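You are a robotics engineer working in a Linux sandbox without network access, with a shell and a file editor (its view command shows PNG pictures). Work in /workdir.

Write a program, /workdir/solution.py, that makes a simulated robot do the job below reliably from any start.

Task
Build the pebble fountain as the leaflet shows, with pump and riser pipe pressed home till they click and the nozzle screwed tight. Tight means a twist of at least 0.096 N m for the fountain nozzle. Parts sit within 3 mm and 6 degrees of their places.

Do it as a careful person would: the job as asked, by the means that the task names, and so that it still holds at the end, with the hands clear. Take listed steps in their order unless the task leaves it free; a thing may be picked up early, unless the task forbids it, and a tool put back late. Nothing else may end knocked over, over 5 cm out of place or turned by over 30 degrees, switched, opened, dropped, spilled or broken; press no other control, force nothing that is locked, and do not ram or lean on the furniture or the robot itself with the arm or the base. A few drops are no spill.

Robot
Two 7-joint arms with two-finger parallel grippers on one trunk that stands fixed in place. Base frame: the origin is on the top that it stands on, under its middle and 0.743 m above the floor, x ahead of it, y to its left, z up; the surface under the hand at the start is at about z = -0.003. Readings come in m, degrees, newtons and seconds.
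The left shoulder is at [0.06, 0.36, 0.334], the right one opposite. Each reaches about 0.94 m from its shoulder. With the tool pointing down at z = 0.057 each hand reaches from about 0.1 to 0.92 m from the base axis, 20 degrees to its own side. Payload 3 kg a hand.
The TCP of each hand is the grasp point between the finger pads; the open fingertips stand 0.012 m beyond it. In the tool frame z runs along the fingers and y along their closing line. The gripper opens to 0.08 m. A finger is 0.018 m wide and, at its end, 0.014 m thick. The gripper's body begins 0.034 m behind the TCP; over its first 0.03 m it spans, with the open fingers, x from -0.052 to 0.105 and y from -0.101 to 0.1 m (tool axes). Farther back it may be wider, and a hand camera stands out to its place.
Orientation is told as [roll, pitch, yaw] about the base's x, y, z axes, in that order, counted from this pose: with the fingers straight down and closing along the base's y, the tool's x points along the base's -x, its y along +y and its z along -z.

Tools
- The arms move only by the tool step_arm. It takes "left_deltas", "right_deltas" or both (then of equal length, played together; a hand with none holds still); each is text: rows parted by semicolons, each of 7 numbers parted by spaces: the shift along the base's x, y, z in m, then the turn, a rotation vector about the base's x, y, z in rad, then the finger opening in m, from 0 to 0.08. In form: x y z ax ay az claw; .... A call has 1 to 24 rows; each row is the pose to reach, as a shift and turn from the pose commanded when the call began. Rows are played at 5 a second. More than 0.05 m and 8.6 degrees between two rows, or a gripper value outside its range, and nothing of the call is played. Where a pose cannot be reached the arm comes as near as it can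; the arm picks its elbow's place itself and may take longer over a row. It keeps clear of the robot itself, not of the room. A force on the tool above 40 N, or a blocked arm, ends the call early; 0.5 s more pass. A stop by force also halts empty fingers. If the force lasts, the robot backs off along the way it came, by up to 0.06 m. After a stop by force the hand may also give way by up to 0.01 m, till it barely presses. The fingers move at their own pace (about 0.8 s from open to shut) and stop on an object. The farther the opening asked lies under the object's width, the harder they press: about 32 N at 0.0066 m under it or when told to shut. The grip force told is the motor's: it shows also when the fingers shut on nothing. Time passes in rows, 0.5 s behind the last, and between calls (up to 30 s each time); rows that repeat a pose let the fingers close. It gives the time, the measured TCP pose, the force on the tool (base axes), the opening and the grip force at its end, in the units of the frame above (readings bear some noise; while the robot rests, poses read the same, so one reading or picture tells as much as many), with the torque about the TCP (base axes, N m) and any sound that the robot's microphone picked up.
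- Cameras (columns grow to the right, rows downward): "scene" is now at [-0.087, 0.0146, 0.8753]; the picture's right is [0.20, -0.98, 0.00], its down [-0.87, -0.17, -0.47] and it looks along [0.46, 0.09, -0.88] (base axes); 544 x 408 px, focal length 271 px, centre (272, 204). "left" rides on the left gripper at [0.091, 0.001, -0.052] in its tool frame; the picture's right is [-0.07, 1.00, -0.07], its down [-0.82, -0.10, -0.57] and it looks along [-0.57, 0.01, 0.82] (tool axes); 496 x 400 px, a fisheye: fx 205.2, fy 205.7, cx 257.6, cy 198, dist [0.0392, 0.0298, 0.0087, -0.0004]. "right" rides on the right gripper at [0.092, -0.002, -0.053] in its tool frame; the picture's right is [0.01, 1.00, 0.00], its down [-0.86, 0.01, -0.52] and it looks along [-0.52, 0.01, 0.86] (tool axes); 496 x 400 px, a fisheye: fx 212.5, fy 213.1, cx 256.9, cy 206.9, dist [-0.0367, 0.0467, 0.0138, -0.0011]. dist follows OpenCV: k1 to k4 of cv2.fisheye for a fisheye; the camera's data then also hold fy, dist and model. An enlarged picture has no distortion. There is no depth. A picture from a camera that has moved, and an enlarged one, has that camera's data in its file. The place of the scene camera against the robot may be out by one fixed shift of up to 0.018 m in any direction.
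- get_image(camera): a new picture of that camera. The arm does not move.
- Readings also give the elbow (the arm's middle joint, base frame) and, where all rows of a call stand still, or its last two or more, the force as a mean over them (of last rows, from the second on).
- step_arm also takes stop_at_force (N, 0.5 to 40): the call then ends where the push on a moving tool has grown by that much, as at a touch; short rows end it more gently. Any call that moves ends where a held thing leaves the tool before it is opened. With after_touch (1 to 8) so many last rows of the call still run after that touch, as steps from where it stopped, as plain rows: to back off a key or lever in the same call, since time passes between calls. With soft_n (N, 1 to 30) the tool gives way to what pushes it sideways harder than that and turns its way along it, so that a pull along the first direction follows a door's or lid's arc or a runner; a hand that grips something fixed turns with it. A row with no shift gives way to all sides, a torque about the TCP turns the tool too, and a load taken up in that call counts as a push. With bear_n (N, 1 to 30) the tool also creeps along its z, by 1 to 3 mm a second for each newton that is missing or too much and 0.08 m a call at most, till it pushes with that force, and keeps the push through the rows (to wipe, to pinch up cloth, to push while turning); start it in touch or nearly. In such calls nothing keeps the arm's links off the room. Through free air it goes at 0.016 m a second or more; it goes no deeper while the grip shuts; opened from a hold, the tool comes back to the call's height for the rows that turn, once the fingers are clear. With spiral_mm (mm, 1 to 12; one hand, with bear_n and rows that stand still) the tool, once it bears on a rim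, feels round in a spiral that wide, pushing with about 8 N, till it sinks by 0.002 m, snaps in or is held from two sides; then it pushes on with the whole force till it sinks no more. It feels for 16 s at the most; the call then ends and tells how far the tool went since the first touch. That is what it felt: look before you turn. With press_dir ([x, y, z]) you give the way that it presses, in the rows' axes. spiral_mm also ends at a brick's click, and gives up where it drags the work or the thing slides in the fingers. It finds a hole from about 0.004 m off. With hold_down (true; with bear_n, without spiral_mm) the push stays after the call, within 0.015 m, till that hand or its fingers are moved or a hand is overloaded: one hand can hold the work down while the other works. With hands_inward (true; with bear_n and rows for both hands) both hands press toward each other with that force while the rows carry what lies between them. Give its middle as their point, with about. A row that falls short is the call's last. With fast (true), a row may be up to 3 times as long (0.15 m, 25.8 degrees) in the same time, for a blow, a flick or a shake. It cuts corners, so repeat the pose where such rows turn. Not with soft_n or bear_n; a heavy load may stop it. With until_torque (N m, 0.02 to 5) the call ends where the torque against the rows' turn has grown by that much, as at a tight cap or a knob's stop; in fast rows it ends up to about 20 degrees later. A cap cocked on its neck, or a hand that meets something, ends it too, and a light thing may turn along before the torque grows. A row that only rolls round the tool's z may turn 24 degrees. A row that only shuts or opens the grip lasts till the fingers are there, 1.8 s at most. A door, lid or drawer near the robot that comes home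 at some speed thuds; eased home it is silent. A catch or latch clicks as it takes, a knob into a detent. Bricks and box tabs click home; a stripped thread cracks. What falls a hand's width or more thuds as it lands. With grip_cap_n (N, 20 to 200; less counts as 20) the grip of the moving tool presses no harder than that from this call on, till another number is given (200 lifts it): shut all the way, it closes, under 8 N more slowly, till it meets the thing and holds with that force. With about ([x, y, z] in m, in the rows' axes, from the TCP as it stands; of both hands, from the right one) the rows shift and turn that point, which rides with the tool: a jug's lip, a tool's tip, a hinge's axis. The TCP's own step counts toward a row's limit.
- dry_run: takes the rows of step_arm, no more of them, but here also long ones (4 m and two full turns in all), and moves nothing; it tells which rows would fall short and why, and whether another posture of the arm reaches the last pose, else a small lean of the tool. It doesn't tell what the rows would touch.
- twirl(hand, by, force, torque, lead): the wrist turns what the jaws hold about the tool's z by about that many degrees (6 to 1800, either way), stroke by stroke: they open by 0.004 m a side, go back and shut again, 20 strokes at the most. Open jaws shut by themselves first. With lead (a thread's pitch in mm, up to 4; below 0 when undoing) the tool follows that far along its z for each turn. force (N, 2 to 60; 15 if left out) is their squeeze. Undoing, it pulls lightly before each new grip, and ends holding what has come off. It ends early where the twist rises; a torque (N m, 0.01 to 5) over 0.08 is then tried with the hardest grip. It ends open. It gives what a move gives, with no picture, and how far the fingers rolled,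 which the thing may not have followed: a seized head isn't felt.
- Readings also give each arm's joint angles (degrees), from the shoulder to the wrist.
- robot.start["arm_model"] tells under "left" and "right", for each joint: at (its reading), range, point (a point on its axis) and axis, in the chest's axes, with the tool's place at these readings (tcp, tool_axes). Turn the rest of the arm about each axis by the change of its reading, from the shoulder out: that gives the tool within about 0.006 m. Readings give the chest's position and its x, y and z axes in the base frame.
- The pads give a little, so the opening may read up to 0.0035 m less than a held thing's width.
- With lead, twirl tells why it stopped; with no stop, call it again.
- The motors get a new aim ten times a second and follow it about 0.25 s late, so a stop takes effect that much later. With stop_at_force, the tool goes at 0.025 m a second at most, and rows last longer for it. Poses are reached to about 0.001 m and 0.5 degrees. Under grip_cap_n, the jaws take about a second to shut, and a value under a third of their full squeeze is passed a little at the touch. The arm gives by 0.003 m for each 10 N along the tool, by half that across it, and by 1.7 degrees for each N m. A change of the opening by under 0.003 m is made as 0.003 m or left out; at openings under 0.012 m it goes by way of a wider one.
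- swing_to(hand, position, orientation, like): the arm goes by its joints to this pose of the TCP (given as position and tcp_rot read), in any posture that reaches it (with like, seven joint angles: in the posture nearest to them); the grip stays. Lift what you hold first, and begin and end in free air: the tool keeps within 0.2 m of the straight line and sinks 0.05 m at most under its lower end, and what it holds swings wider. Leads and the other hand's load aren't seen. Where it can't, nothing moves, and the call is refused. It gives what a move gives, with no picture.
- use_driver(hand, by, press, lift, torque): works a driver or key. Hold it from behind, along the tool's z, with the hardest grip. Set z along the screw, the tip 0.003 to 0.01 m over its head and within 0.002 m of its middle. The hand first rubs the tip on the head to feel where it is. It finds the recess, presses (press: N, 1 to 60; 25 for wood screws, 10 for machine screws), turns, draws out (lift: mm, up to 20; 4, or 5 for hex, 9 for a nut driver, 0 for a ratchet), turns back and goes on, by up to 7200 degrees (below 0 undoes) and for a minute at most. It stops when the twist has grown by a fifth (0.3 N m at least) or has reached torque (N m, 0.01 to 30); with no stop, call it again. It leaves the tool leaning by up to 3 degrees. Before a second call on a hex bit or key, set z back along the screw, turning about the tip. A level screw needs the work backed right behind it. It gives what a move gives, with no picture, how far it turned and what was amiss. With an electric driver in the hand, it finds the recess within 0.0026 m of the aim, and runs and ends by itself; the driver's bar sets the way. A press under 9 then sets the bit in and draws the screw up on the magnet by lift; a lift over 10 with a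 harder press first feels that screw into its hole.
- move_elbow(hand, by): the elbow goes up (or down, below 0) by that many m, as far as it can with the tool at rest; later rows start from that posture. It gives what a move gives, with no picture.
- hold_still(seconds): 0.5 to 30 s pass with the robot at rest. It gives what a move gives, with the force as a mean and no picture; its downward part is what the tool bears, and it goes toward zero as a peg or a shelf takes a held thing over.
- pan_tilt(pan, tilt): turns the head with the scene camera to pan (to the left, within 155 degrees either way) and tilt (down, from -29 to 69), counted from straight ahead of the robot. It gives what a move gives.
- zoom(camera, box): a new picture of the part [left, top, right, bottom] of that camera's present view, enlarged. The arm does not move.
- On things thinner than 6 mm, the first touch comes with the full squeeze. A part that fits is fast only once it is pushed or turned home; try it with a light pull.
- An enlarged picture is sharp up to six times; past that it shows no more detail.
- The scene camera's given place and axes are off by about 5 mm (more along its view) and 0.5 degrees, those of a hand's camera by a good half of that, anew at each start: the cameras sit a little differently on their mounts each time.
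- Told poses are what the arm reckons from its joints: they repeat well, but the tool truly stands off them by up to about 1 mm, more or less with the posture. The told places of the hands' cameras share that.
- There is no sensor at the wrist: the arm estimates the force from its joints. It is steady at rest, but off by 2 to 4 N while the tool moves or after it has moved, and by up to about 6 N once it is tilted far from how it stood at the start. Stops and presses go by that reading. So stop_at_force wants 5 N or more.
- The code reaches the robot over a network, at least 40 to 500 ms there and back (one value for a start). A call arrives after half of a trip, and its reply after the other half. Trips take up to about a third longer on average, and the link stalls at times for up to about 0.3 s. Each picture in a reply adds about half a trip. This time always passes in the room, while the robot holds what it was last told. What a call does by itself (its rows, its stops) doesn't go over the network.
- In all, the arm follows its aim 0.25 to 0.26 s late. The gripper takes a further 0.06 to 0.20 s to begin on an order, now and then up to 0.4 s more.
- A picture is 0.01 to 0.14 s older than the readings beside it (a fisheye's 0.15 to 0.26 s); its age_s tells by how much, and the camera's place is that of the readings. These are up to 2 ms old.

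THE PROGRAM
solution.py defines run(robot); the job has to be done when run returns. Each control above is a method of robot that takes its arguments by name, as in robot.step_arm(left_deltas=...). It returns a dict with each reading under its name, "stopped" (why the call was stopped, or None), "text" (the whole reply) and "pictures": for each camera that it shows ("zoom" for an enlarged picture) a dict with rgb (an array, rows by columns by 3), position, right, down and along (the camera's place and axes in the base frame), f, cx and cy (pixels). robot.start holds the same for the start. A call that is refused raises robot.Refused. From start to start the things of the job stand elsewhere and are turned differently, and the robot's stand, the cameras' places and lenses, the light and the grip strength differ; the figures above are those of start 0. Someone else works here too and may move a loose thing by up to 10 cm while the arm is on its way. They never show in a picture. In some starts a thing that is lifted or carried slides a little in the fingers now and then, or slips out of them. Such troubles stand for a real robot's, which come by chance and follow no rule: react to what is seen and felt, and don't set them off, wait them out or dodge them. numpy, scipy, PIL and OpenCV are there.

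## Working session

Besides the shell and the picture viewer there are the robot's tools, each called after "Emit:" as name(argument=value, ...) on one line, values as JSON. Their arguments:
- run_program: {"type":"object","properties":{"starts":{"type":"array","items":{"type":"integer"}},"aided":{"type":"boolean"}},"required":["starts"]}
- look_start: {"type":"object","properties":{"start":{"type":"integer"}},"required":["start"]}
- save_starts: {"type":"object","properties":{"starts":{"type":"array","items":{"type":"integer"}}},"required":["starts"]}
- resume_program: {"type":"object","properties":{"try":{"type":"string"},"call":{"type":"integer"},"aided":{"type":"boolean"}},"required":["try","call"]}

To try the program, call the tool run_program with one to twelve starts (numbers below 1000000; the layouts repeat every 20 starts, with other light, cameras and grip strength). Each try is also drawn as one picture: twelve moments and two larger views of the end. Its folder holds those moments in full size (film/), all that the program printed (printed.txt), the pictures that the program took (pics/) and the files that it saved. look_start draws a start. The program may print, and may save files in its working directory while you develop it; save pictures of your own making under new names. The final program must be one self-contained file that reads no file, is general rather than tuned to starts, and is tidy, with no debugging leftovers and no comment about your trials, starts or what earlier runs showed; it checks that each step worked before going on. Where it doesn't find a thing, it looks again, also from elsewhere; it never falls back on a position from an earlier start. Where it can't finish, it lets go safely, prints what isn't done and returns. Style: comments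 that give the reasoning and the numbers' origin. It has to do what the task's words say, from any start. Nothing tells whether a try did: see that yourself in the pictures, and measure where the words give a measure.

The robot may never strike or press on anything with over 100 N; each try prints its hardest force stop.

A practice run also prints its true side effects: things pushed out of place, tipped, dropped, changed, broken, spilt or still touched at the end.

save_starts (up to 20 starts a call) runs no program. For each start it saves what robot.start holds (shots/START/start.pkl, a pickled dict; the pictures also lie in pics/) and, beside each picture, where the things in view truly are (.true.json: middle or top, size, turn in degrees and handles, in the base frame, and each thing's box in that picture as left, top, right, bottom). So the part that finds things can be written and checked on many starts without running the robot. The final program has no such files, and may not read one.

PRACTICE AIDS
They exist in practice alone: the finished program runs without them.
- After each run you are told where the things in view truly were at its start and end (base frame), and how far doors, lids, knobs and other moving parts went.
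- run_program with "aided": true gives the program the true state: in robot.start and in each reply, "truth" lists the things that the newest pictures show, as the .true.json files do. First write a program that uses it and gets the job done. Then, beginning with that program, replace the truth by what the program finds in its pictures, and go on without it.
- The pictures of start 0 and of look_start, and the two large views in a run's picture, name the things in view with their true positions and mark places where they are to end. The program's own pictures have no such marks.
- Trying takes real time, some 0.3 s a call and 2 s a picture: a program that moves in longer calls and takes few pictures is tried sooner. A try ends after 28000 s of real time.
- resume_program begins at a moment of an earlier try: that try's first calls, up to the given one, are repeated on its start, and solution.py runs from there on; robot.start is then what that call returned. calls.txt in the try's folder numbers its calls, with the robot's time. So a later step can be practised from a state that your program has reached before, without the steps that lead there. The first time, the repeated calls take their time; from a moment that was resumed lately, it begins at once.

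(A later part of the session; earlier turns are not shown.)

```bash
cd /workdir && cat src/40_parts.py src/30_fit.py src/20_cam.py
```

```text
# ---------------------------------------------------------------- the kit

class Kind:
    """A sort of part, in mm, with its origin in the middle of its underside.

    solids: convex clouds, the main body first; rims: further edges that show in pictures;
    period: the turn (degrees) after which it looks the same, 0 if it is round;
    grip: the height of the fingertips on it; grip_period: the turn between ways to close them on it;
    leans: how the hand may lean to fit it; drop: how far it may slide into its seat by itself.
    """

    def __init__(self, name, colour, solids, rims=(), period=0, grip=1.2, grip_period=1, leans=(0,), drop=0):
        self.name, self.colour, self.solids = name, np.array(colour).T, solids
        self.period, self.grip, self.grip_period, self.leans, self.drop = period, grip, grip_period, leans, drop
        self.shape = [outline(solids[0])] + [outline(s, 96 // max(3, len(solids))) for s in solids[1:]] + list(rims)
        self.height = max(solid[:, 2].max() for solid in solids)
        self.radius = np.hypot(*solids[0].T[:2]).max()

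    def coloured(self, tints):
        return np.all((tints > self.colour[0]) & (tints < self.colour[1]), -1)


def pebble(name, colour, half_length, half_width, height, waves):
    """A blunt ellipsoid with a hole; `waves` are the 3rd and 4th harmonics (percent) of its outline."""
    a = np.arange(48) * 2 * np.pi / 48
    uneven = 1 + np.dot(waves, [np.cos(3 * a), np.sin(3 * a), np.cos(4 * a), np.sin(4 * a)]) / 100
    loop = circle(1, 0) * [half_length, half_width, 0] * uneven[:, None]
    cloud = np.concatenate([loop * (1 - v**4) ** 0.2 + UP * height * (1 + v) / 2
                            for v in np.sin(np.linspace(-1.45, 1.45, 13))])
    return Kind(name + " pebble", colour, [cloud], [rim(circle(6.45, height - 0.3))], 360,
                grip_period=180, **THREADED)


# Colours are ranges of a part's tones (see `tones`) less the mat's, which takes out the light.
ANY = (-9, 9)
PALE, STONE, DARK = ([(-0.35, 0.15), (-0.35, 0.2), lightness] for lightness in ((0, 9), (-0.5, 0.65), (-9, 0.1)))
BLUE, BRICK, OCHRE = [ANY, (-9, -0.25), ANY], [(-9, -0.4), ANY, ANY], [ANY, (0.2, 9), ANY]
WOOD, METAL = [(-9, -0.05), (-0.05, 9), (-0.2, 9)], [ANY, ANY, ANY]

# Leaning by 45 degrees lets the pipe pass beside the palm, up to the camera, so a part can be taken far
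# down along it. The lowest pebble has 40 mm left to slide.
THREADED = dict(leans=(45, 20, 0), drop=52)

# Sizes were measured on enlarged pictures of the parts. A kit is larger or smaller than this by a
# few percent as a whole; that factor is measured on the basin.
BASIN = Kind("basin", METAL, [rounded_box(125.8, 72.7, 3.6, 62.4, 9.9, 3.9)], period=180)
BASIN_SCALES = (0.94, 0.98, 1.02, 1.06)
# The room inside it, down to the ledges at its ends and to the frames on its floor.
HOLLOWS = [rectangle(115, 62, 52.7), rectangle(105, 62, 17.8)]
# The black frames on the basin's floor that take the pump and the two filters.
BAYS = [only(outline(slab(50.9, 20.7, 9.4, 17.8)), lambda x, y, z: abs(x) > 26)] + [
    rim(rectangle(half, 17.9, z, x), 32, side)
    for half, x, top in ((21.7, 0, 15), (10.2, 37.7, 17.8), (10.2, -37.7, 17.8)) for z, side in ((9.4, -1), (top, 1))]
PEGS = ((-19.3, -24), (38.6, -24), (96.5, -24), (-67.5, 14.5), (9.6, 24), (67.5, 24))
BOARD_TOP = 9.6
BOARD = Kind("board", WOOD, [slab(120.5, 48.2, 0, 9.6)] + [lathe((5.3, 9.6), (5.3, 19)) + [x, y, 0] for x, y in PEGS],
             period=360)
LEAFLET_FACE = np.array([[0, 211.5, 0], [0, -211.5, 0], [151, -211.5, 266], [151, 211.5, 266]])
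LEAFLET = Kind("leaflet", PALE, [LEAFLET_FACE])
PUMP = Kind("pump", DARK, [rounded_box(21.25, 17.4, 0, 29, 2.8, 2.8), lathe((4.3, 29), (4.3, 37.7), (3.4, 38.7))],
            period=180, grip=14, grip_period=90)
FILTER = Kind("filter", BLUE, [rounded_box(9.65, 17.4, 0, 32.9, 1.9, 1.9)], period=180, grip=16, grip_period=90)
PIPE = Kind("pipe", METAL, [lathe((7.65, 0), (7.65, 11.7)), lathe((5.8, 12), (5.8, 161.8), (4.6, 163.8)),
                            lathe((3.8, 165), (3.8, 172), (3.1, 173))], grip=140)
PIPE_TIP = [outline(PIPE.solids[2]), rim(circle(3.1, 173)),
            only(outline(lathe((5.8, 140), (5.8, 161.8), (4.6, 163.8))), lambda x, y, z: z > 141)]
DECK = Kind("deck", DARK, [slab(117.3, 64.2, 0, 3.9), lathe((14.4, 3.9), (14.4, 19.3))], [rim(circle(6.3, 19.3))],
            period=180, grip=5.6, leans=(45,), drop=68)
RING = Kind("ring", METAL, [lathe((9.8, 0), (10.6, 0.8), (10.6, 10.8), (9.8, 11.6))], [rim(circle(6.3, 11.6))],
            **THREADED)
NOZZLE = Kind("nozzle", METAL, [lathe((12, 0), (12.5, 0.5), (12.5, 13.3)), lathe((8.7, 22.8), (8.7, 23.3))],
              [rim(circle(7.2, 23.3), 16)], grip=2, leans=(45, 20, 0))
NOZZLE_START, NOZZLE_PITCH = 0.0031, 1.25  # it sinks this far (m) onto the pipe before the thread (mm a turn) takes
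CUP = Kind("cup", METAL, [lathe((22.55, 0), (22.55, 12.6))], [rim(circle(19.2, 12.6))],
           grip=4.6, leans=(45, -20))
LIGHT = Kind("tea light", PALE, [lathe((18.4, 0), (18.4, 15.4))], [rim(circle(18.4, 15.4), 32, 1)],
             grip=7, leans=(45, -20), drop=4)
GREY = pebble("grey", STONE, 59.6, 26.8, 17.4, (2, -2.2, 0.4, 1.3))
RED = pebble("red", BRICK, 52, 25.5, 17.4, (3.3, -0.3, -1.3, -0.3))
WHITE = pebble("white", PALE, 44.4, 23.8, 16.4, (0.4, 3.2, 0.2, 1.2))
BLACK = pebble("black", DARK, 38.1, 22.2, 16.4, (-2.7, 1.5, -0.2, 1.3))
YELLOW = pebble("yellow", OCHRE, 31.8, 20.4, 15.4, (-3, -1.2, 1, 0))

# The leaflet's steps in their order: the part, then its place in the basin's frame (mm along the
# basin, mm above the table) and its turn in the leaflet's view from above (degrees).
STEPS = [(PUMP, 0, 10.3, 0), (FILTER, -37.7, 10.3, 0), (FILTER, 37.7, 10.3, 0), (PIPE, 0, 39, 0),
         (DECK, 0, 52.7, 0), (GREY, 0, 72.3, 0),
         (RING, 0, 89.3, 0), (RED, 0, 100.9, 25), (RING, 0, 118.3, 0), (WHITE, 0, 129.9, -20),
         (RING, 0, 146.3, 0), (BLACK, 0, 157.9, 15), (RING, 0, 174.3, 0), (YELLOW, 0, 185.9, -10),
         (NOZZLE, 0, 203.3, 0), (CUP, -88, 56.6, 0), (CUP, 88, 56.6, 0), (LIGHT, -88, 60.5, 0), (LIGHT, 88, 60.5, 0)]


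# ---------------------------------------------------------------- edge models

def circle(radius, z, n=48, x=0.0, squash=1.0):
    a = np.arange(n) * 2 * np.pi / n
    return np.c_[x + radius * np.cos(a), squash * radius * np.sin(a), np.full(n, float(z))]


def rectangle(hx, hy, z, x=0.0):
    return np.array([[x + hx, hy, z], [x - hx, hy, z], [x - hx, -hy, z], [x + hx, -hy, z]], float)


def lathe(*profile):
    return np.concatenate([circle(r, z) for r, z in profile])


def slab(hx, hy, low, high, x=0.0, y=0.0):
    return np.r_[rectangle(hx, hy, low, x), rectangle(hx, hy, high, x)] + [0, y, 0]


def rounded_box(hx, hy, low, high, corner, fillet):
    arc = [(corner - fillet * (1 - np.cos(a)), fillet * (1 - np.sin(a))) for a in np.radians([0, 30, 60, 90])]
    post = np.concatenate([circle(r, z, 12) for r, drop in arc for z in (low + drop, high - drop)])
    return (rectangle(hx - corner, hy - corner, 0)[:, None] + post).reshape(-1, 3)


def along_loop(corners, n, view=np.zeros(3)):
    """n points on a closed polygon, evenly spaced as seen along `view`, with its directions there."""
    sides = np.roll(corners, -1, 0) - corners
    lengths = np.linalg.norm(sides - np.outer(sides @ view, view), axis=1)
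    ends = np.cumsum(lengths)
    at = (np.arange(n) + 0.5) * ends[-1] / n
    i = np.searchsorted(ends, at)
    return corners[i] + sides[i] * (1 - (ends[i] - at) / lengths[i])[:, None], unit(sides[i])


def outline(cloud, n=64):
    """The silhouette of a convex cloud, as a function of the eye's place."""
    middle = cloud.mean(0)

    def edges(eye):
        view = unit(middle - eye)
        c = (cloud - eye) @ np.c_[np.linalg.svd(view[None])[2][1:].T, view]
        hull = cv2.convexHull(np.float32(1000 * c[:, :2] / c[:, 2:]), returnPoints=False)
        return along_loop(cloud[hull[:, 0]], n, view)
    return edges


def rim(corners, n=32, side=0):
    """A level edge: all of it, or only where its outside (1) or inside (-1) faces the eye."""
    points, directions = along_loop(corners, n)

    def edges(eye):
        keep = side * np.sum(np.cross(directions, UP) * (eye - points), 1) >= 0
        return points[keep], directions[keep]
    return edges


def only(edges, test):
    """The edges at those points x, y, z that pass the test."""
    def some(eye):
        points, directions = edges(eye)
        return points[test(*points.T)], directions[test(*points.T)]
    return some


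def fingertips(opening):
    """The edges of the pads, in the tool's frame, that the hand's camera sees against the background."""
    inner = 500 * opening
    return [only(outline(slab(8.75, 5, -6, 12.2, y=side * (inner + 5)), 120),
                 lambda x, y, z: (z > -4) & (abs(y) < inner + 8)) for side in (1, -1)]


def model_edges(shape, T, scale, picture):
    """Points and directions, in the base frame, of a shape (a list of edges in mm) at pose T."""
    size = scale / 1000
    found = [edges(apply(inverse(T), picture.eye) / size) for edges in shape]
    points, directions = (np.concatenate(x) for x in zip(*found))
    return apply(T, points * size), directions @ T[:3, :3].T


def edge_pixels(picture, points, directions):
    pixels = picture.project(points)
    tangents = unit(picture.project(points + 1e-4 * directions) - pixels)
    return pixels, tangents[..., ::-1] * [1, -1]


def pixels_per_mm(picture, point):
    view = unit(point - picture.eye)
    across = np.cross(view, picture.T[:3, :2].T)
    steps = picture.project(point + 0.001 * unit(across)) - picture.project(point)
    return np.linalg.norm(steps, axis=1).mean()


def seek_edges(picture, image, pixels, normals, reach):
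    """Along each normal, the offset (px) and contrast of the best edge within about `reach` px."""
    steps = np.arange(-int(2 * reach) - 2, int(2 * reach) + 3.0)
    line = pixels[:, None] + steps[:, None] * normals[:, None]
    tangents = (normals[:, ::-1] * [1, -1])[:, None]
    profile = sum(picture.sample(line + k * tangents, image) for k in (-2, 0, 2)) / 3
    slope = np.linalg.norm((profile[:, 2:] - profile[:, :-2]) @ OPPONENT.T, axis=2)
    before, here, after = slope[:, :-2], slope[:, 1:-1], slope[:, 2:]
    steps = steps[2:-2]
    worth = here * (here >= before) * (here >= after) / (profile[:, 2:-2].mean(2) + DARK_LEVEL)
    pick = np.arange(len(pixels)), np.argmax(np.sqrt(worth) * np.exp(-0.5 * (steps / reach) ** 2), 1)
    bend = np.maximum(2 * here[pick] - before[pick] - after[pick], 1e-6)
    return steps[pick[1]] + np.clip((after[pick] - before[pick]) / (2 * bend), -1, 1), worth[pick]


def nudged(T, by):
    """T shifted by by[:3] (mm) and turned about its own origin by by[3:6] (degrees)."""
    return pose(T[:3, 3] + by[:3] / 1000, from_rotvec(np.radians(by[3:6])) @ T[:3, :3])


def doubt(across=0.0, height=0.0, tilt=0.0, yaw=0.0, size=0.0, mount=(0.0, 0.0)):
    """How far a first guess may be out: mm, degrees and percent; the mount in mm and degrees."""
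    return np.r_[across, across, height, tilt, tilt, yaw, size, np.repeat(mount, 3)] + 1e-5


class Fit:
    """A shape laid onto the edges in some pictures, by robust least squares.

    `reach` (mm) is how far from the first guess edges are sought; it narrows round by round.
    `support` is the share of the shape's visible edges that the pictures then bear out.
    """

    def __init__(self, shape, pictures, T, scale, sigma, reach=3.0):
        self.shape, self.pictures = shape, pictures
        images = [picture.smooth() for picture in pictures]
        mounts = [picture.mount for picture in pictures]
        x = np.zeros(len(sigma))
        reaches = np.r_[reach, np.geomspace(reach, 0.3, 2 + int(2.5 * np.log(reach / 0.3))), 0.3]
        for k, reach in enumerate(np.r_[reaches, 0.3]):
            self.T, self.scale = nudged(T, x), scale * (1 + x[6] / 100)
            for picture, mount in zip(pictures, mounts):
                picture.remount(nudged(mount, x[7:]))
            parts = [self.equations(*pair, reach) for pair in zip(pictures, images)]
            J, miss, contrast = (np.concatenate(column) for column in zip(*parts))
            if k == len(reaches):
                break
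            step = np.zeros(len(x))
            for spread in (4.0, 2.0, 1.0, 1.0):
                weight = (contrast / (contrast + 0.05)) ** 2 / (spread + (miss - J @ step) ** 2)
                normal = J.T @ (weight[:, None] * J) + np.diag(sigma ** -2.0)
                step = np.linalg.solve(normal, J.T @ (weight * miss) - x / sigma**2)
            x += step
        self.moved = x
        self.seen = len(miss) / sum(len(model_edges(shape, self.T, 1, picture)[0]) for picture in pictures)
        self.support = np.sum((contrast > 0.03) & (abs(miss) < 2.5)) / max(len(miss), 20)
        self.closeness = np.sum((contrast > 0.03) / (1 + miss**2)) / max(len(miss), 20)

    def equations(self, picture, image, reach):
        """For each edge point: how the unknowns move it, how far off it lies, and its contrast."""
        points, directions = model_edges(self.shape, self.T, self.scale, picture)
        pixels, normals = edge_pixels(picture, points, directions)
        seen = picture.shows(points)
        if not seen.any():
            return np.zeros((0, 13)), np.zeros(0), np.zeros(0)
        points, pixels, normals = points[seen], pixels[seen], normals[seen]
        reach = max(1.5, reach * pixels_per_mm(picture, points.mean(0)))
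        miss, contrast = seek_edges(picture, image, pixels, normals, reach)
        moved = picture.project(points[:, None] + 1e-4 * np.eye(3)) - pixels[:, None]
        slope = 10 * np.sum(moved * normals[:, None], 2)  # px for each mm of shift
        arm, ray = (1000 * (points - T[:3, 3]) for T in (self.T, picture.carrier))
        axes = picture.carrier[:3, :3]
        J = np.c_[slope, np.radians(np.cross(arm, slope)), np.sum(arm * slope, 1) / 100,
                  -slope @ axes, -np.radians(np.cross(ray, slope)) @ axes]
        return J / (0.3 * reach), miss / (0.3 * reach), contrast


# ---------------------------------------------------------------- pictures

DARK_LEVEL = 12.0  # grey levels added before the logarithm, to keep down the grain in the dark
# Hue counts double against lightness: an edge in hue is never a shadow's.
OPPONENT = np.array([[1 / 3, 1 / 3, 1 / 3], [1.5, -1.5, 0], [0.5, 0.5, -1]], np.float32)


class Picture:
    """A picture with its camera.

    `mount` corrects the camera's told pose, in the frame of the `carrier` (a hand, or the camera itself).
    The boxes in `screens`, at first those of the `robot`, hide what is behind them.
    """

    def __init__(self, data, carrier=None, mount=np.eye(4), robot=(), whole=True):
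        self.rgb = np.ascontiguousarray(data["rgb"], np.uint8)
        self.size = np.array(self.rgb.shape[1::-1])
        told = pose(data["position"], np.array([data["right"], data["down"], data["along"]]).T)
        self.carrier = told if carrier is None else carrier
        self.bracket = inverse(self.carrier) @ told
        self.remount(mount)
        self.focal = np.array([data["f"], data.get("fy", data["f"])])
        self.centre = np.array([data["cx"], data["cy"]]) - 0.5  # told from the picture's corner
        self.dist = data.get("dist")
        self.robot, self.screens, self.whole = robot, list(robot), whole
        self.tints = self.bare = None

    def remount(self, mount):
        self.mount, self.T = mount, self.carrier @ mount @ self.bracket

    @property
    def eye(self):
        return self.T[:3, 3]

    def project(self, points):
        """Pixels of base-frame points; those behind the camera land far outside."""
        c = (np.asarray(points, float) - self.eye) @ self.T[:3, :3]
        if self.dist is None:
            return self.centre + self.focal * c[..., :2] / np.maximum(c[..., 2:], 1e-4)
        r = np.hypot(c[..., 0], c[..., 1]) + 1e-12
        a = np.minimum(np.arctan2(r, c[..., 2]), 1.6)
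        a = a * np.polyval(np.r_[self.dist[::-1], 1], a * a)
        return self.centre + self.focal * c[..., :2] * (a / r)[..., None]

    def holds(self, pixels, margin=4):
        inside = np.all((pixels >= margin) & (pixels <= self.size - 1 - margin), -1)
        if self.dist is not None:  # a fisheye's picture ends at a circle nearly as wide as its frame
            inside &= np.linalg.norm(pixels - self.centre, axis=-1) < 0.47 * self.size[0]
        return inside

    def shows(self, points, screens=None):
        """Which points lie in the picture with no screen between them and the lens."""
        seen = self.holds(self.project(points))
        if len(points):
            boxes, middle = np.array(screens or self.screens), points.mean(0)
            aside = np.cross(boxes[:, :3, 3] - self.eye, unit(middle - self.eye))
            room = np.linalg.norm(aside, axis=1) - np.linalg.norm(boxes[:, :3, :3], axis=(1, 2))
            housing = 0.02 / np.linalg.norm(points - self.eye, axis=1)
            for into in np.linalg.inv(boxes[room < np.linalg.norm(points - middle, axis=1).max()]):
                rays = into[:3, :3] @ (points - self.eye).T + 1e-12
                closest, half = -apply(into, self.eye)[:, None] / rays, 1 / abs(rays)
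                enter, leave = (closest - half).max(0), (closest + half).min(0)
                seen &= (enter < housing) | (enter > np.minimum(leave, 1))
        return seen

    def frame(self, points):
        """The box for an enlarged picture of some points."""
        pixels = self.project(points)
        low = np.clip(pixels.min(0), 0, self.size - 40)
        return np.r_[low, np.clip(pixels.max(0), low + 40, self.size)].astype(int).tolist()

    def sample(self, pixels, image):
        return cv2.remap(image, np.clip(pixels, -9, 9999).astype(np.float32), None, cv2.INTER_LINEAR,
                         borderMode=cv2.BORDER_REPLICATE)

    def marked(self, points, mask):
        """Which points fall on the true pixels of a mask."""
        pixels = self.project(points)
        u = np.clip(np.rint(pixels), 0, self.size - 1).astype(int)
        return mask[u[..., 1], u[..., 0]] & self.holds(pixels, 0)

    def silhouette(self, clouds, grow=0):
        """The mask of some convex clouds, grown by so many pixels."""
        mask = np.zeros(self.rgb.shape[:2], np.uint8)
        for cloud in clouds:
            if self.dist is not None and len(cloud) < 10:  # a fisheye bends long straight edges
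                cloud = np.linspace(cloud[:, None], cloud[None], 7).reshape(-1, 3)
            pixels = self.project(cloud)
            if self.holds(pixels, 0).any():
                cv2.fillConvexPoly(mask, cv2.convexHull(np.rint(pixels.clip(-9999, 9999)).astype(np.int32)), 1)
        return cv2.dilate(mask, disc(grow)) > 0

    def smooth(self, blur=1.0):
        return cv2.GaussianBlur(self.rgb.astype(np.float32), (0, 0), blur)


def disc(radius):
    steps = np.arange(-int(radius + 0.5), int(radius + 0.5) + 1)
    return np.uint8(np.hypot(*np.meshgrid(steps, steps)) <= radius + 0.5)
```

```bash
cd /workdir && cat src/55_world.py src/60_plan.py
```

```text
# ---------------------------------------------------------------- what is where

# Qualities of sightings. Chance matches reach about 0.3, so anything under SURE needs a close look.
LEAST_QUALITY, SURE, CLOSE_UP = 0.15, 0.35, 1.0
TALLEST = 0.32  # m: the leaflets stand higher than anything else on the table


def best_of(things):
    return max(things, key=lambda thing: thing.quality, default=None)


def distinct(sightings):
    """The best sighting of each thing, best first."""
    kept = []
    for thing in sorted(sightings, key=lambda thing: -thing.quality):
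        if thing.quality > LEAST_QUALITY and not any(thing.overlaps(other) for other in kept):
            kept.append(thing)
    return kept


def share_out(sightings, kinds):
    """Give each entry of `kinds` the thing that, over all pictures, looks most like it."""
    groups = [[other for other in sightings if other.overlaps(thing)] for thing in distinct(sightings)]
    likeness = np.zeros((len(groups), len(kinds)))
    for row, group in zip(likeness, groups):
        row[:] = [sum(thing.quality**2 for thing in group if thing.kind is kind) for kind in kinds]
        row *= best_of(group).quality**2 / row.max()
    return [best_of(thing for thing in groups[i] if thing.kind is kinds[j])
            for i, j in zip(*optimize.linear_sum_assignment(-likeness)) if likeness[i, j] > LEAST_QUALITY**2]


def board_top(board):
    return apply(board.T, rectangle(*BOARD.solids[0].max(0)) * board.scale / 1000)


def wood_tints(board, picture):
    """The tints at those of some spots on the board that the picture shows."""
    top = board_top(board)
    spots = np.linspace(np.linspace(top[0], top[1], 20), np.linspace(top[3], top[2], 20), 10).reshape(-1, 3)
    return picture.sample(picture.project(spots)[None], picture.tints)[0][picture.shows(spots)]


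def searches_on(board, pictures):
    """Searches for what stands on the board."""
    top = board_top(board)
    for picture in pictures:
        wood = wood_tints(board, picture)
        if len(wood) > 20:
            bare = picture.bare | picture.silhouette([top]) & against(picture.tints, np.median(wood, 0), WOOD_SPREAD)[1]
            # The board's own narrow sides are ground, too.
            bare = cv2.morphologyEx(np.uint8(bare), cv2.MORPH_CLOSE, disc(2.5 * pixels_per_mm(picture, board.place)))
            yield Search(picture, bare > 0, top[0, 2], top)


def lowest_view(picture, cells, clear, size):
    """For each cell, the least height at which the picture looks past it at `clear` pixels."""
    # Half a cell is taken off, so that thin rods cannot slip between the cells.
    clear = cv2.erode(np.uint8(clear), disc(5 * size)) > 0
    heights = np.full(len(cells), TALLEST, np.float32)
    for level in np.arange(0, TALLEST, COARSE):
        cut = np.flatnonzero(heights > level)
        cut = cut[picture.marked(cells[cut] + level * UP, clear)]
        heights[cut[picture.shows(cells[cut] + level * UP, picture.robot)]] = level
    return heights


class World:
    """What the program knows of the table, the cameras and the state of the build."""

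    def __init__(self):
        self.mounts = {camera: np.eye(4) for camera in HANDS + ("scene",)}
        self.basin = self.board = self.clutter = self.bare = None
        self.loose, self.leaflets = [], []
        self.mistaken = []  # sightings that a close look did not bear out
        self.done = 0       # how many of the steps

    @property
    def table(self):
        return self.basin.place[2] if self.basin else 0.0  # the robot stands on the table's level

    @property
    def scale(self):
        return self.basin.scale

    def seated(self, step):
        """The part of a step where it belongs."""
        kind, x, z, yaw = step
        return Thing(kind, self.basin.T @ upright(np.array([x, 0, z]) * self.scale / 1000, yaw), self.scale)

    def built(self):
        return [self.seated(step) for step in STEPS[:self.done]]

    def things(self):
        return [thing for thing in (self.basin, self.board, *self.built(), *self.loose) if thing]

    def spot_basin(self, pictures, scales):
        """The best sighting of the basin, the same way round as before.

        At first its x axis is taken to the robot's right, as the leaflet shows it to a reader."""
        seen = best_of(thing for picture in pictures
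                       for thing in Search(picture, picture.bare, self.table).sightings(BASIN, scales))
        if seen is None or seen.quality < LEAST_QUALITY:
            raise Trouble("the basin is not to be seen")
        before = yaw_of(self.basin.T) if self.basin else -90
        return seen.at(upright(seen.place, before + wrap(yaw_of(seen.T) - before, 180)))

    def line_up_scene(self, pictures):
        """Correct the scene camera's place by the basin, which the hands have measured."""
        whole = pictures[0]
        seen = self.spot_basin([whole], self.scale * np.array([0.97, 1, 1.03]))
        eye = self.basin.place + (whole.eye - seen.place) * self.scale / seen.scale
        for picture in pictures:
            picture.remount(pose(apply(inverse(whole.carrier), eye)))
        Fit(BASIN.shape + BAYS, pictures, self.basin.T, self.scale, doubt(mount=(10, 0.3)))
        self.mounts["scene"] = whole.mount

    def take_stock(self, pictures):
        """Find everything anew in the pictures of a survey, of which the first is the head's."""
        wholes = [picture for picture in pictures if picture.whole]
        seen = self.spot_basin(wholes, [self.scale])
        if seen.quality > SURE and not np.allclose(seen.T, self.basin.T, atol=[0.03] * 3 + [0.006]):
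            self.basin.T = Fit(BASIN.shape, pictures, seen.T, self.scale, doubt(across=5, yaw=2), 5).T
        for picture in pictures:
            picture.screens += [B for thing in [self.basin] + self.built() for B in thing.boxes()]
        self.find_leaflets(pictures)
        self.find_parts(pictures)
        self.map_clutter(wholes)

    def find_board(self, searches, pictures):
        """Other kits have such boards as well; ours is the one with the pipe on it."""
        found = []
        for board in distinct(thing for search in searches for thing in search.sightings(BOARD, [self.scale]))[:3]:
            board.T = best_fit(BOARD, pictures, [board.T], self.scale, doubt(5, yaw=3), 6).T
            pipes = [pipe.quality for search in searches_on(board, pictures)
                     for pipe in search.sightings(PIPE, [self.scale])]
            board.quality += 2 * max(pipes, default=0) + bool(self.board and self.board.overlaps(board))
            found.append(board)
        if not found:
            raise Trouble("the board that holds the pipe is not to be seen")
        self.board = best_of(found)

    def find_leaflets(self, pictures):
        self.leaflets = []
        for T, scale in islice(Search(pictures[0], pictures[0].bare, self.table).leaflets(), 2):
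            fit = Fit(LEAFLET.shape, pictures, T, scale, doubt(across=10, yaw=3, size=3), 10)
            in_view = pictures[0].shows(model_edges(LEAFLET.shape, fit.T, fit.scale, pictures[0])[0]).mean()
            self.debug = getattr(self, 'debug', []) + [round(fit.support * in_view, 2)]  #DEV
            if fit.support * in_view > (0.65 if self.leaflets else 0.45):  # a second one is mostly hidden
                self.leaflets.append(Thing(LEAFLET, fit.T, fit.scale))

    def find_parts(self, pictures):
        """Find a loose part for each step that is still to do, as far as the pictures show them."""
        kinds = [step[0] for step in STEPS[self.done:]]
        on_mat = [Search(picture, picture.bare, self.table) for picture in pictures]
        close = [picture for picture in pictures if not picture.whole]
        self.find_board(on_mat, close)
        on_board = list(searches_on(self.board, close))
        found = []
        for kind in dict.fromkeys(kinds):
            ruled_out = [self.basin] + [thing for thing in self.mistaken if thing.kind is kind]
            for search in on_mat + on_board:
                if kind is DECK or not search.picture.whole:
                    found += [thing for thing in search.sightings(kind, [self.scale])
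                              if thing.overlaps(self.board) == (search in on_board)
                              and not any(map(thing.overlaps, ruled_out))]
        self.all = found  #DEV
        self.loose = share_out(found, kinds)

    def map_clutter(self, pictures):
        """Whatever is not known counts as tall, until a picture shows ground or a known thing behind it."""
        cells = map_cells(COARSE, self.table).reshape(-1, 3)
        known = [solid for thing in self.things() if thing.quality > SURE for solid in thing.solids()]
        wood = self.board and np.median(np.concatenate([wood_tints(self.board, p) for p in pictures]), 0)
        over_mat, over_wood = [], []
        for picture in pictures:
            size = pixels_per_mm(picture, picture.eye * [1, 1, 0])
            clear = picture.bare | picture.silhouette(known, 2 + 9 * size)
            over_mat.append(lowest_view(picture, cells, clear, size))
            if self.board:
                lightness = cv2.morphologyEx(picture.tints[..., 2], cv2.MORPH_GRADIENT, disc(1))
                flat = (np.linalg.norm((picture.tints - wood) / WOOD_SPREAD, axis=2) < 1) & (lightness < 0.15)
                flat = cv2.dilate(cv2.erode(np.uint8(flat), disc(8 * size)), disc(2 + 12 * size)) > 0
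                over_wood.append(lowest_view(picture, cells, clear | flat, size))
        heights = np.min(over_mat, 0)
        if over_wood:  # plain wood in two pictures is a board, with at most some small parts on it
            heights = np.minimum(heights, np.maximum(np.sort(over_wood, 0)[1], 0.02))
        bare = np.any([picture.marked(cells, picture.bare) & picture.shows(cells) for picture in pictures], 0)
        self.clutter, self.bare = (x.reshape(map_cells(COARSE, 0).shape[:2]) for x in (heights, bare))

    def surroundings(self):
        """Heights above the table on the coarse map: the clutter, and the wall along the mat's far edge."""
        cells = map_cells(COARSE, 0)[..., :2]
        patches = ndimage.label(ndimage.binary_opening(self.bare, iterations=2))[0]
        near = patches[(patches > 0) & (abs(cells[..., 0] - 0.25) < 0.2)]
        mat = cv2.approxPolyDP(cv2.convexHull(np.float32(cells[np.isin(patches, near)])), COARSE, True)[:, 0]
        normals = (np.roll(mat, -1, 0) - mat)[:, ::-1] * [1, -1]
        ahead = unit(normals[np.argmax(normals[:, 0])])
        axes = np.array([ahead, ahead[::-1] * [-1, 1]]).T
        beyond, before = cells @ axes - (mat @ axes).max(0), (mat @ axes).min(0) - cells @ axes
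        heights = self.clutter.copy()
        # Nothing stands on the table's rim, in the gap beside it or on the robot's side of it.
        heights[(before[..., 0] > -0.03) | (abs(before[..., 1] - 0.02) < 0.06)] = 0
        for x, y, radius in ROBOT_FEET:
            heights[np.linalg.norm(cells - [x, y], axis=2) < radius] = 0
        for leaflet in self.leaflets:  # their shape is known better than the map has it
            local = apply(inverse(leaflet.T), map_cells(COARSE, 0))
            heights[(local[..., 0] > -0.03) & (abs(local[..., 1]) < 0.03 + LEAFLET_FACE[0, 1] * leaflet.scale / 1000)] = 0
        heights[beyond[..., 0] > -0.01] = 9
        return heights


# ---------------------------------------------------------------- planning

PARKED = np.array([-35.0, -35, 0, 130, 0, 85, 0])  # folded up and swung outward, for either arm
AT_EASE = np.array([0.0, 20, 0, 120, 0, 60, -45])
HOVER = 0.09    # m above its work from where a hand takes its first look
PLAY = 0.004    # m between a part and each open finger
NO_LOAD = np.zeros((0, 4))
YAWS = np.arange(0, 360, 15)

# Where a hand works: the tool's pose, the height above it at which swings end, and the postures up there.
Station = namedtuple("Station", "tool rise postures strain")
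Move = namedtuple("Move", "cost arm part goal take")


@lru_cache(maxsize=None)
def hand_skin(opening_mm):
    """Points on the hand, and the room (m) to be left under each: only the fingers feel a touch."""
    palm, pads = skin(PALM, 0.008), skin(fingers(opening_mm / 1000), 0.005)
    return np.r_[palm, pads], np.r_[np.full(len(palm), 0.003), np.zeros(len(pads))]


def look_up(heights, step, points):
    cell = np.clip(np.rint((points[..., :2] - MAP_FROM) / step), 0, np.array(heights.shape) - 1).astype(int)
    return heights[cell[..., 0], cell[..., 1]]


def stamp(heights, cloud, margin):
    hull = cv2.convexHull(np.float32(cloud[:, :2]))
    grown = (hull + circle(margin, 0, 12)[:, :2] - MAP_FROM).reshape(-1, 2)
    corners = cv2.convexHull(np.int32(16 * grown[:, ::-1] / FINE))
    cv2.fillConvexPoly(heights, corners, cloud[:, 2].max() + 0.0005, shift=4)


def load_balls(part, tool):
    """Spheres round a held part, in the tool's frame."""
    points = apply(inverse(tool), skin(part.boxes(), 0.02))
    return balls(list(0.025 * np.unique(np.rint(points / 0.025), axis=0)), 0.02)


def width_across(part, tool):
    """How wide the part is where the fingers close on it."""
    tips = apply(tool, rectangle(FINGER_HALF_WIDTH, 0, FINGER_TIP))[:, 2].min()
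    cloud = np.concatenate([solid for solid in part.solids() if solid[:, 2].max() > tips]) - part.place
    contour = along_loop(cloud[cv2.convexHull(np.float32(1000 * cloud[:, :2]), returnPoints=False)[:, 0]], 100, UP)[0]
    closing = tool[:3, 1]
    return np.ptp(contour[abs(contour @ np.cross(closing, UP)) < FINGER_HALF_WIDTH + 0.002] @ closing)


def opening_for(part, tool):
    return max(0.028, width_across(part, tool) + 2 * PLAY)


def grip_on(part, yaw, lean):
    """The tool's pose with the fingers' lowest edge at the part's grip height, beside its middle."""
    a = np.radians(abs(lean))
    height = part.kind.grip * part.scale / 1000 + FINGER_TIP * np.cos(a) + FINGER_HALF_WIDTH * np.sin(a)
    # 3 mm toward the wrist at full lean: that centres the pads' lowest corners, and the pipe passes the palm.
    return part.T @ upright([0, 0, 0], yaw) @ pose([0.003 * lean / 45, 0, height], tool_axes(0, lean))


def equivalents(thing):
    """All poses in which a part looks as it does in this one."""
    return [thing.T @ upright([0, 0, 0], yaw) for yaw in YAWS if yaw % (thing.kind.period or 1) == 0]


class Planner:
    """Plans against a map of heights, so a hand that is clear at its work is clear all the way up."""

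    def __init__(self, world, arms, leave_out=None, berth=0.01):
        self.world, self.arms = world, arms
        self.floors, self.known = {}, {}
        ratio = round(COARSE / FINE)
        rough = world.surroundings()
        rough = np.maximum(rough, cv2.dilate(rough * (rough > 0.05), disc(berth / COARSE)))
        self.heights = np.float32(world.table + look_up(rough, COARSE, map_cells(FINE, 0)))
        if world.basin:
            stamp(self.heights, world.basin.solids()[0], 0.002)
            for hollow in HOLLOWS:
                stamp(self.heights, apply(world.basin.T, hollow * world.scale / 1000), 0)
        # Loose things have only been seen from afar, to about 5 mm.
        solids = [(solid[:, 2].max(), solid, margin)
                  for things, margin in ((world.built(), 0.0015), ([world.board] + world.loose, 0.004))
                  for thing in things if thing not in (None, leave_out) for solid in thing.solids()]
        for leaflet, share in product(world.leaflets, np.linspace(0, 1, 60)):  # a ramp, with its prop behind
            back, half, top = LEAFLET_FACE[3] * leaflet.scale / 1000
            stair = apply(leaflet.T, rectangle(back, half, share * top, (1 + share) * back))
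            solids.append((stair[0, 2], stair, 0.004 + 0.008 * share))
        tops = np.full_like(self.heights, world.table)
        for _, solid, margin in sorted(solids, key=first):
            stamp(tops, solid, margin)
        self.heights = np.maximum(self.heights, tops)
        self.coarse = cv2.dilate(self.heights, np.ones((ratio, ratio), np.uint8))[::ratio, ::ratio]

    def lift_needed(self, tool, opening):
        """How far the hand has to stay above this pose."""
        key = round(1000 * opening), tuple(np.round(tool, 4).ravel())
            points, room = hand_skin(key[0])
            points = apply(tool, points)
            self.known[key] = max(0.0, np.max(look_up(self.heights, FINE, points) + room - points[:, 2]))

    def passes(self, part):
        """Whether a carried part is 8 mm above all that is under it."""
        points = skin(part.boxes(), 0.008)
        return np.all(points[:, 2] > look_up(self.heights, FINE, points) + 0.008)

    def aloft(self, spheres):
        """For each posture: do all spheres keep about 15 mm off everything on the map?"""
        clear = np.ones(len(spheres), bool)
        sizes = np.rint((spheres[:1, :, 3].ravel() + 0.015) / COARSE).astype(int)
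        for size in set(sizes):
            if size not in self.floors:
                steps = np.arange(-size, size + 1)
                bowl = COARSE * np.sqrt(np.maximum(size**2 - steps**2 - steps[:, None]**2, 0))
                self.floors[size] = ndimage.grey_dilation(self.coarse, footprint=disc(size), structure=bowl)
            these = spheres[:, sizes == size]
            clear &= np.all(these[..., 2] > look_up(self.floors[size], COARSE, these), 1)
        return clear

    def clear(self, arm, q, load=None):
        """Which postures keep off the room and the robot. Without `load`, the hand may be down at its work."""
        T, upper, fore = arm_balls(arm.kinematics, q)
        hand = hand_balls(T, NO_LOAD if load is None else load)
        links = np.concatenate([upper, fore], 1)
        clear = (arm.kinematics.slack(q) > 4) & self.aloft(links) & (gap(links, arm.neighbours) > 0.015)
        clear &= (gap(hand, np.r_[arm.neighbours, arm.stand]) > 0) & (gap(hand, upper) > 0.01)
        return clear & (gap(fore, arm.stand) > 0.01) & (load is None or self.aloft(hand))

    def rise_needed(self, tool, least, load):
        """How far straight up the hand has to go before it may swing."""
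        rises = least + np.arange(0, 0.4, 0.02)
        free = self.aloft(hand_balls(np.array([shifted(tool, rise * UP) for rise in rises]), load, 0.01))
        return rises[np.argmax(free)] if free.any() else 0.35

    def station(self, arm, tool, least=HOVER, load=NO_LOAD):
        """The postures from which this arm can go straight down to a pose; None if there are none."""
        key = arm, round(least, 3), len(load) > 0, tuple(np.round(tool, 3).ravel())
            kinematics, rise = arm.kinematics, self.rise_needed(tool, least, load)
            q = kinematics.postures(tool)
            strain = np.zeros(len(q))
            for lift, carrying in ((0, None), (rise / 2, None), (rise / 2, load)):
                q = np.nan_to_num(kinematics.follow(q, lift * UP), nan=999)
                clear = self.clear(arm, q, carrying)
                q, strain = q[clear], np.maximum(strain[clear], kinematics.strain(q[clear], AT_EASE))
            strain += np.minimum(abs(q - arm.q).max(1) / 40, 1) + abs(q - arm.q).sum(1) / 1000
            strain += 3 * sum(np.allclose(tool, other, atol=0.1) for other in arm.failures)
            self.known[key] = Station(tool, rise, q[np.argsort(strain)[:8]], strain.min()) if len(q) else None

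    def route(self, arm, goals, load, rng, direct):
        """Postures to pass, on straight lines in joint space, from the present one to one of the goals."""
        def passable(path):
            legs = [np.linspace(a, b, 2 + int(abs(b - a).max() / 2))[1:] for a, b in zip(path, path[1:])]
            return self.clear(arm, np.concatenate(legs), load).all()

        def raised(q, by):
            up = arm.kinematics.follow(q, by * UP)[0]
            return up if np.isfinite(up).all() else q

        for k in range(0 if direct else 16, 400):
            goal, by = goals[k // 4 % len(goals)], 0.1 * (k % 4)
            path = [arm.q, raised(arm.q, by), raised(goal, by), goal] if by else [arm.q, goal]
            if k >= 16:
                middle = (path[len(path) // 2 - 1] + path[len(path) // 2]) / 2
                path.insert(len(path) // 2, middle + rng.random() * (PARKED - middle) + rng.normal(0, 15, 7))
            if passable(path):
                for skip in range(len(path) - 2, 0, -1):
                    if direct and passable([path[skip - 1], path[skip + 1]]):
                        del path[skip]
                return path[1:]
        raise Trouble(f"the {arm.hand} arm finds no clear way")

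    def grips(self, part, lean, skew, step):
        """Ways to take the part, each with its opening and its drawback; up to `skew` degrees off square."""
        for yaw in np.arange(0, 360, step):
            askew = abs(wrap(yaw, part.kind.grip_period))
            if askew <= skew:
                grip = grip_on(part, yaw, lean)
                opening = opening_for(part, grip)
                higher = self.lift_needed(grip, opening)
                if opening <= WIDEST and higher <= np.ptp(part.solids()[0][:, 2]) / 4:
                    yield shifted(grip, higher * UP), opening, askew / 10 + 200 * higher

    def delivery(self, arm, tool, opening, load, most_drop=0.0, clearance=0.0):
        """The station for letting go of a part, as near above this pose as the hand fits."""
        drop = self.lift_needed(tool, opening)
        if drop > most_drop + 0.0005:
            return None
        station = self.station(arm, shifted(tool, drop * UP), clearance - drop + 0.05, load)
        return station and station._replace(strain=station.strain + 50 * drop)

    def transfer(self, part, goals, leans, skew=0, step=15, **limits):
        """The easiest way for one hand to bring a part to one of some poses."""
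        best = None
        for rank, lean in enumerate(leans):
            if best and best.cost < 6 + rank:  # easy enough: the later leans are second choices
                break
            for grip, opening, drawback in self.grips(part, lean, skew, step):
                load = load_balls(part, grip)
                for arm in self.arms:
                    take = self.station(arm, grip)
                    for goal in goals if take else ():
                        leave = self.delivery(arm, goal @ inverse(part.T) @ grip, opening, load, **limits)
                        if leave and (not best or take.strain + leave.strain + drawback + rank < best.cost):
                            best = Move(take.strain + leave.strain + drawback + rank, arm, part, goal, take)
        return best

    def free_spots(self, part):
        """Places on the bare mat where a part can be put down, the roomiest and handiest first."""
        cells = map_cells(COARSE, self.world.table)
        bare = self.coarse < self.world.table + 0.001
        for x, y, radius in ROBOT_FEET:
            bare &= np.linalg.norm(cells[..., :2] - [x, y], axis=2) > radius
        room = COARSE * ndimage.distance_transform_edt(bare & self.world.bare)
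        merit = np.minimum(room, 0.12) - 0.1 * np.linalg.norm(cells[..., :2] - [0.4, 0], axis=2)
        merit[room < part.kind.radius / 1000 + 0.005] = -np.inf
        while np.isfinite(merit.max()):
            spot = cells.reshape(-1, 3)[merit.argmax()]
            yield spot
            merit[np.linalg.norm(cells - spot, axis=2) < 0.05] = -np.inf

    def limits(self, seat):
        """How far the part may drop into its seat, and from how high above it has to come."""
        entry = max(thing.top for thing in [self.world.basin] + self.world.built() if thing.overlaps(seat))
        return dict(most_drop=seat.kind.drop / 1000, clearance=entry - seat.place[2])

    def fitting(self, part, seat):
        """A move that brings the part straight to its seat."""
        return self.transfer(part, equivalents(seat), part.kind.leans, **self.limits(seat))

    def staging(self, part, seat):
        """A move that lays the part where, and as, a hand can take it to its seat."""
        skew = 90 if part.kind.period == 360 else 0  # the pads hold a pebble at any angle
        for step, spot in product((15, 5), islice(self.free_spots(part), 6)):
            for yaw in (0, 90, 45, -45, -90, 135, -135, 180)[:8 * part.kind.period // 360 or 1]:
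                staged = Thing(part.kind, upright(spot, yaw_of(seat.T) + yaw), part.scale)
                move = self.fitting(staged, seat) and self.transfer(
                    part, equivalents(staged), (0, 10, -10, 20, -20, 30, 45), skew, step)
                if move:
                    return move
        return None
```

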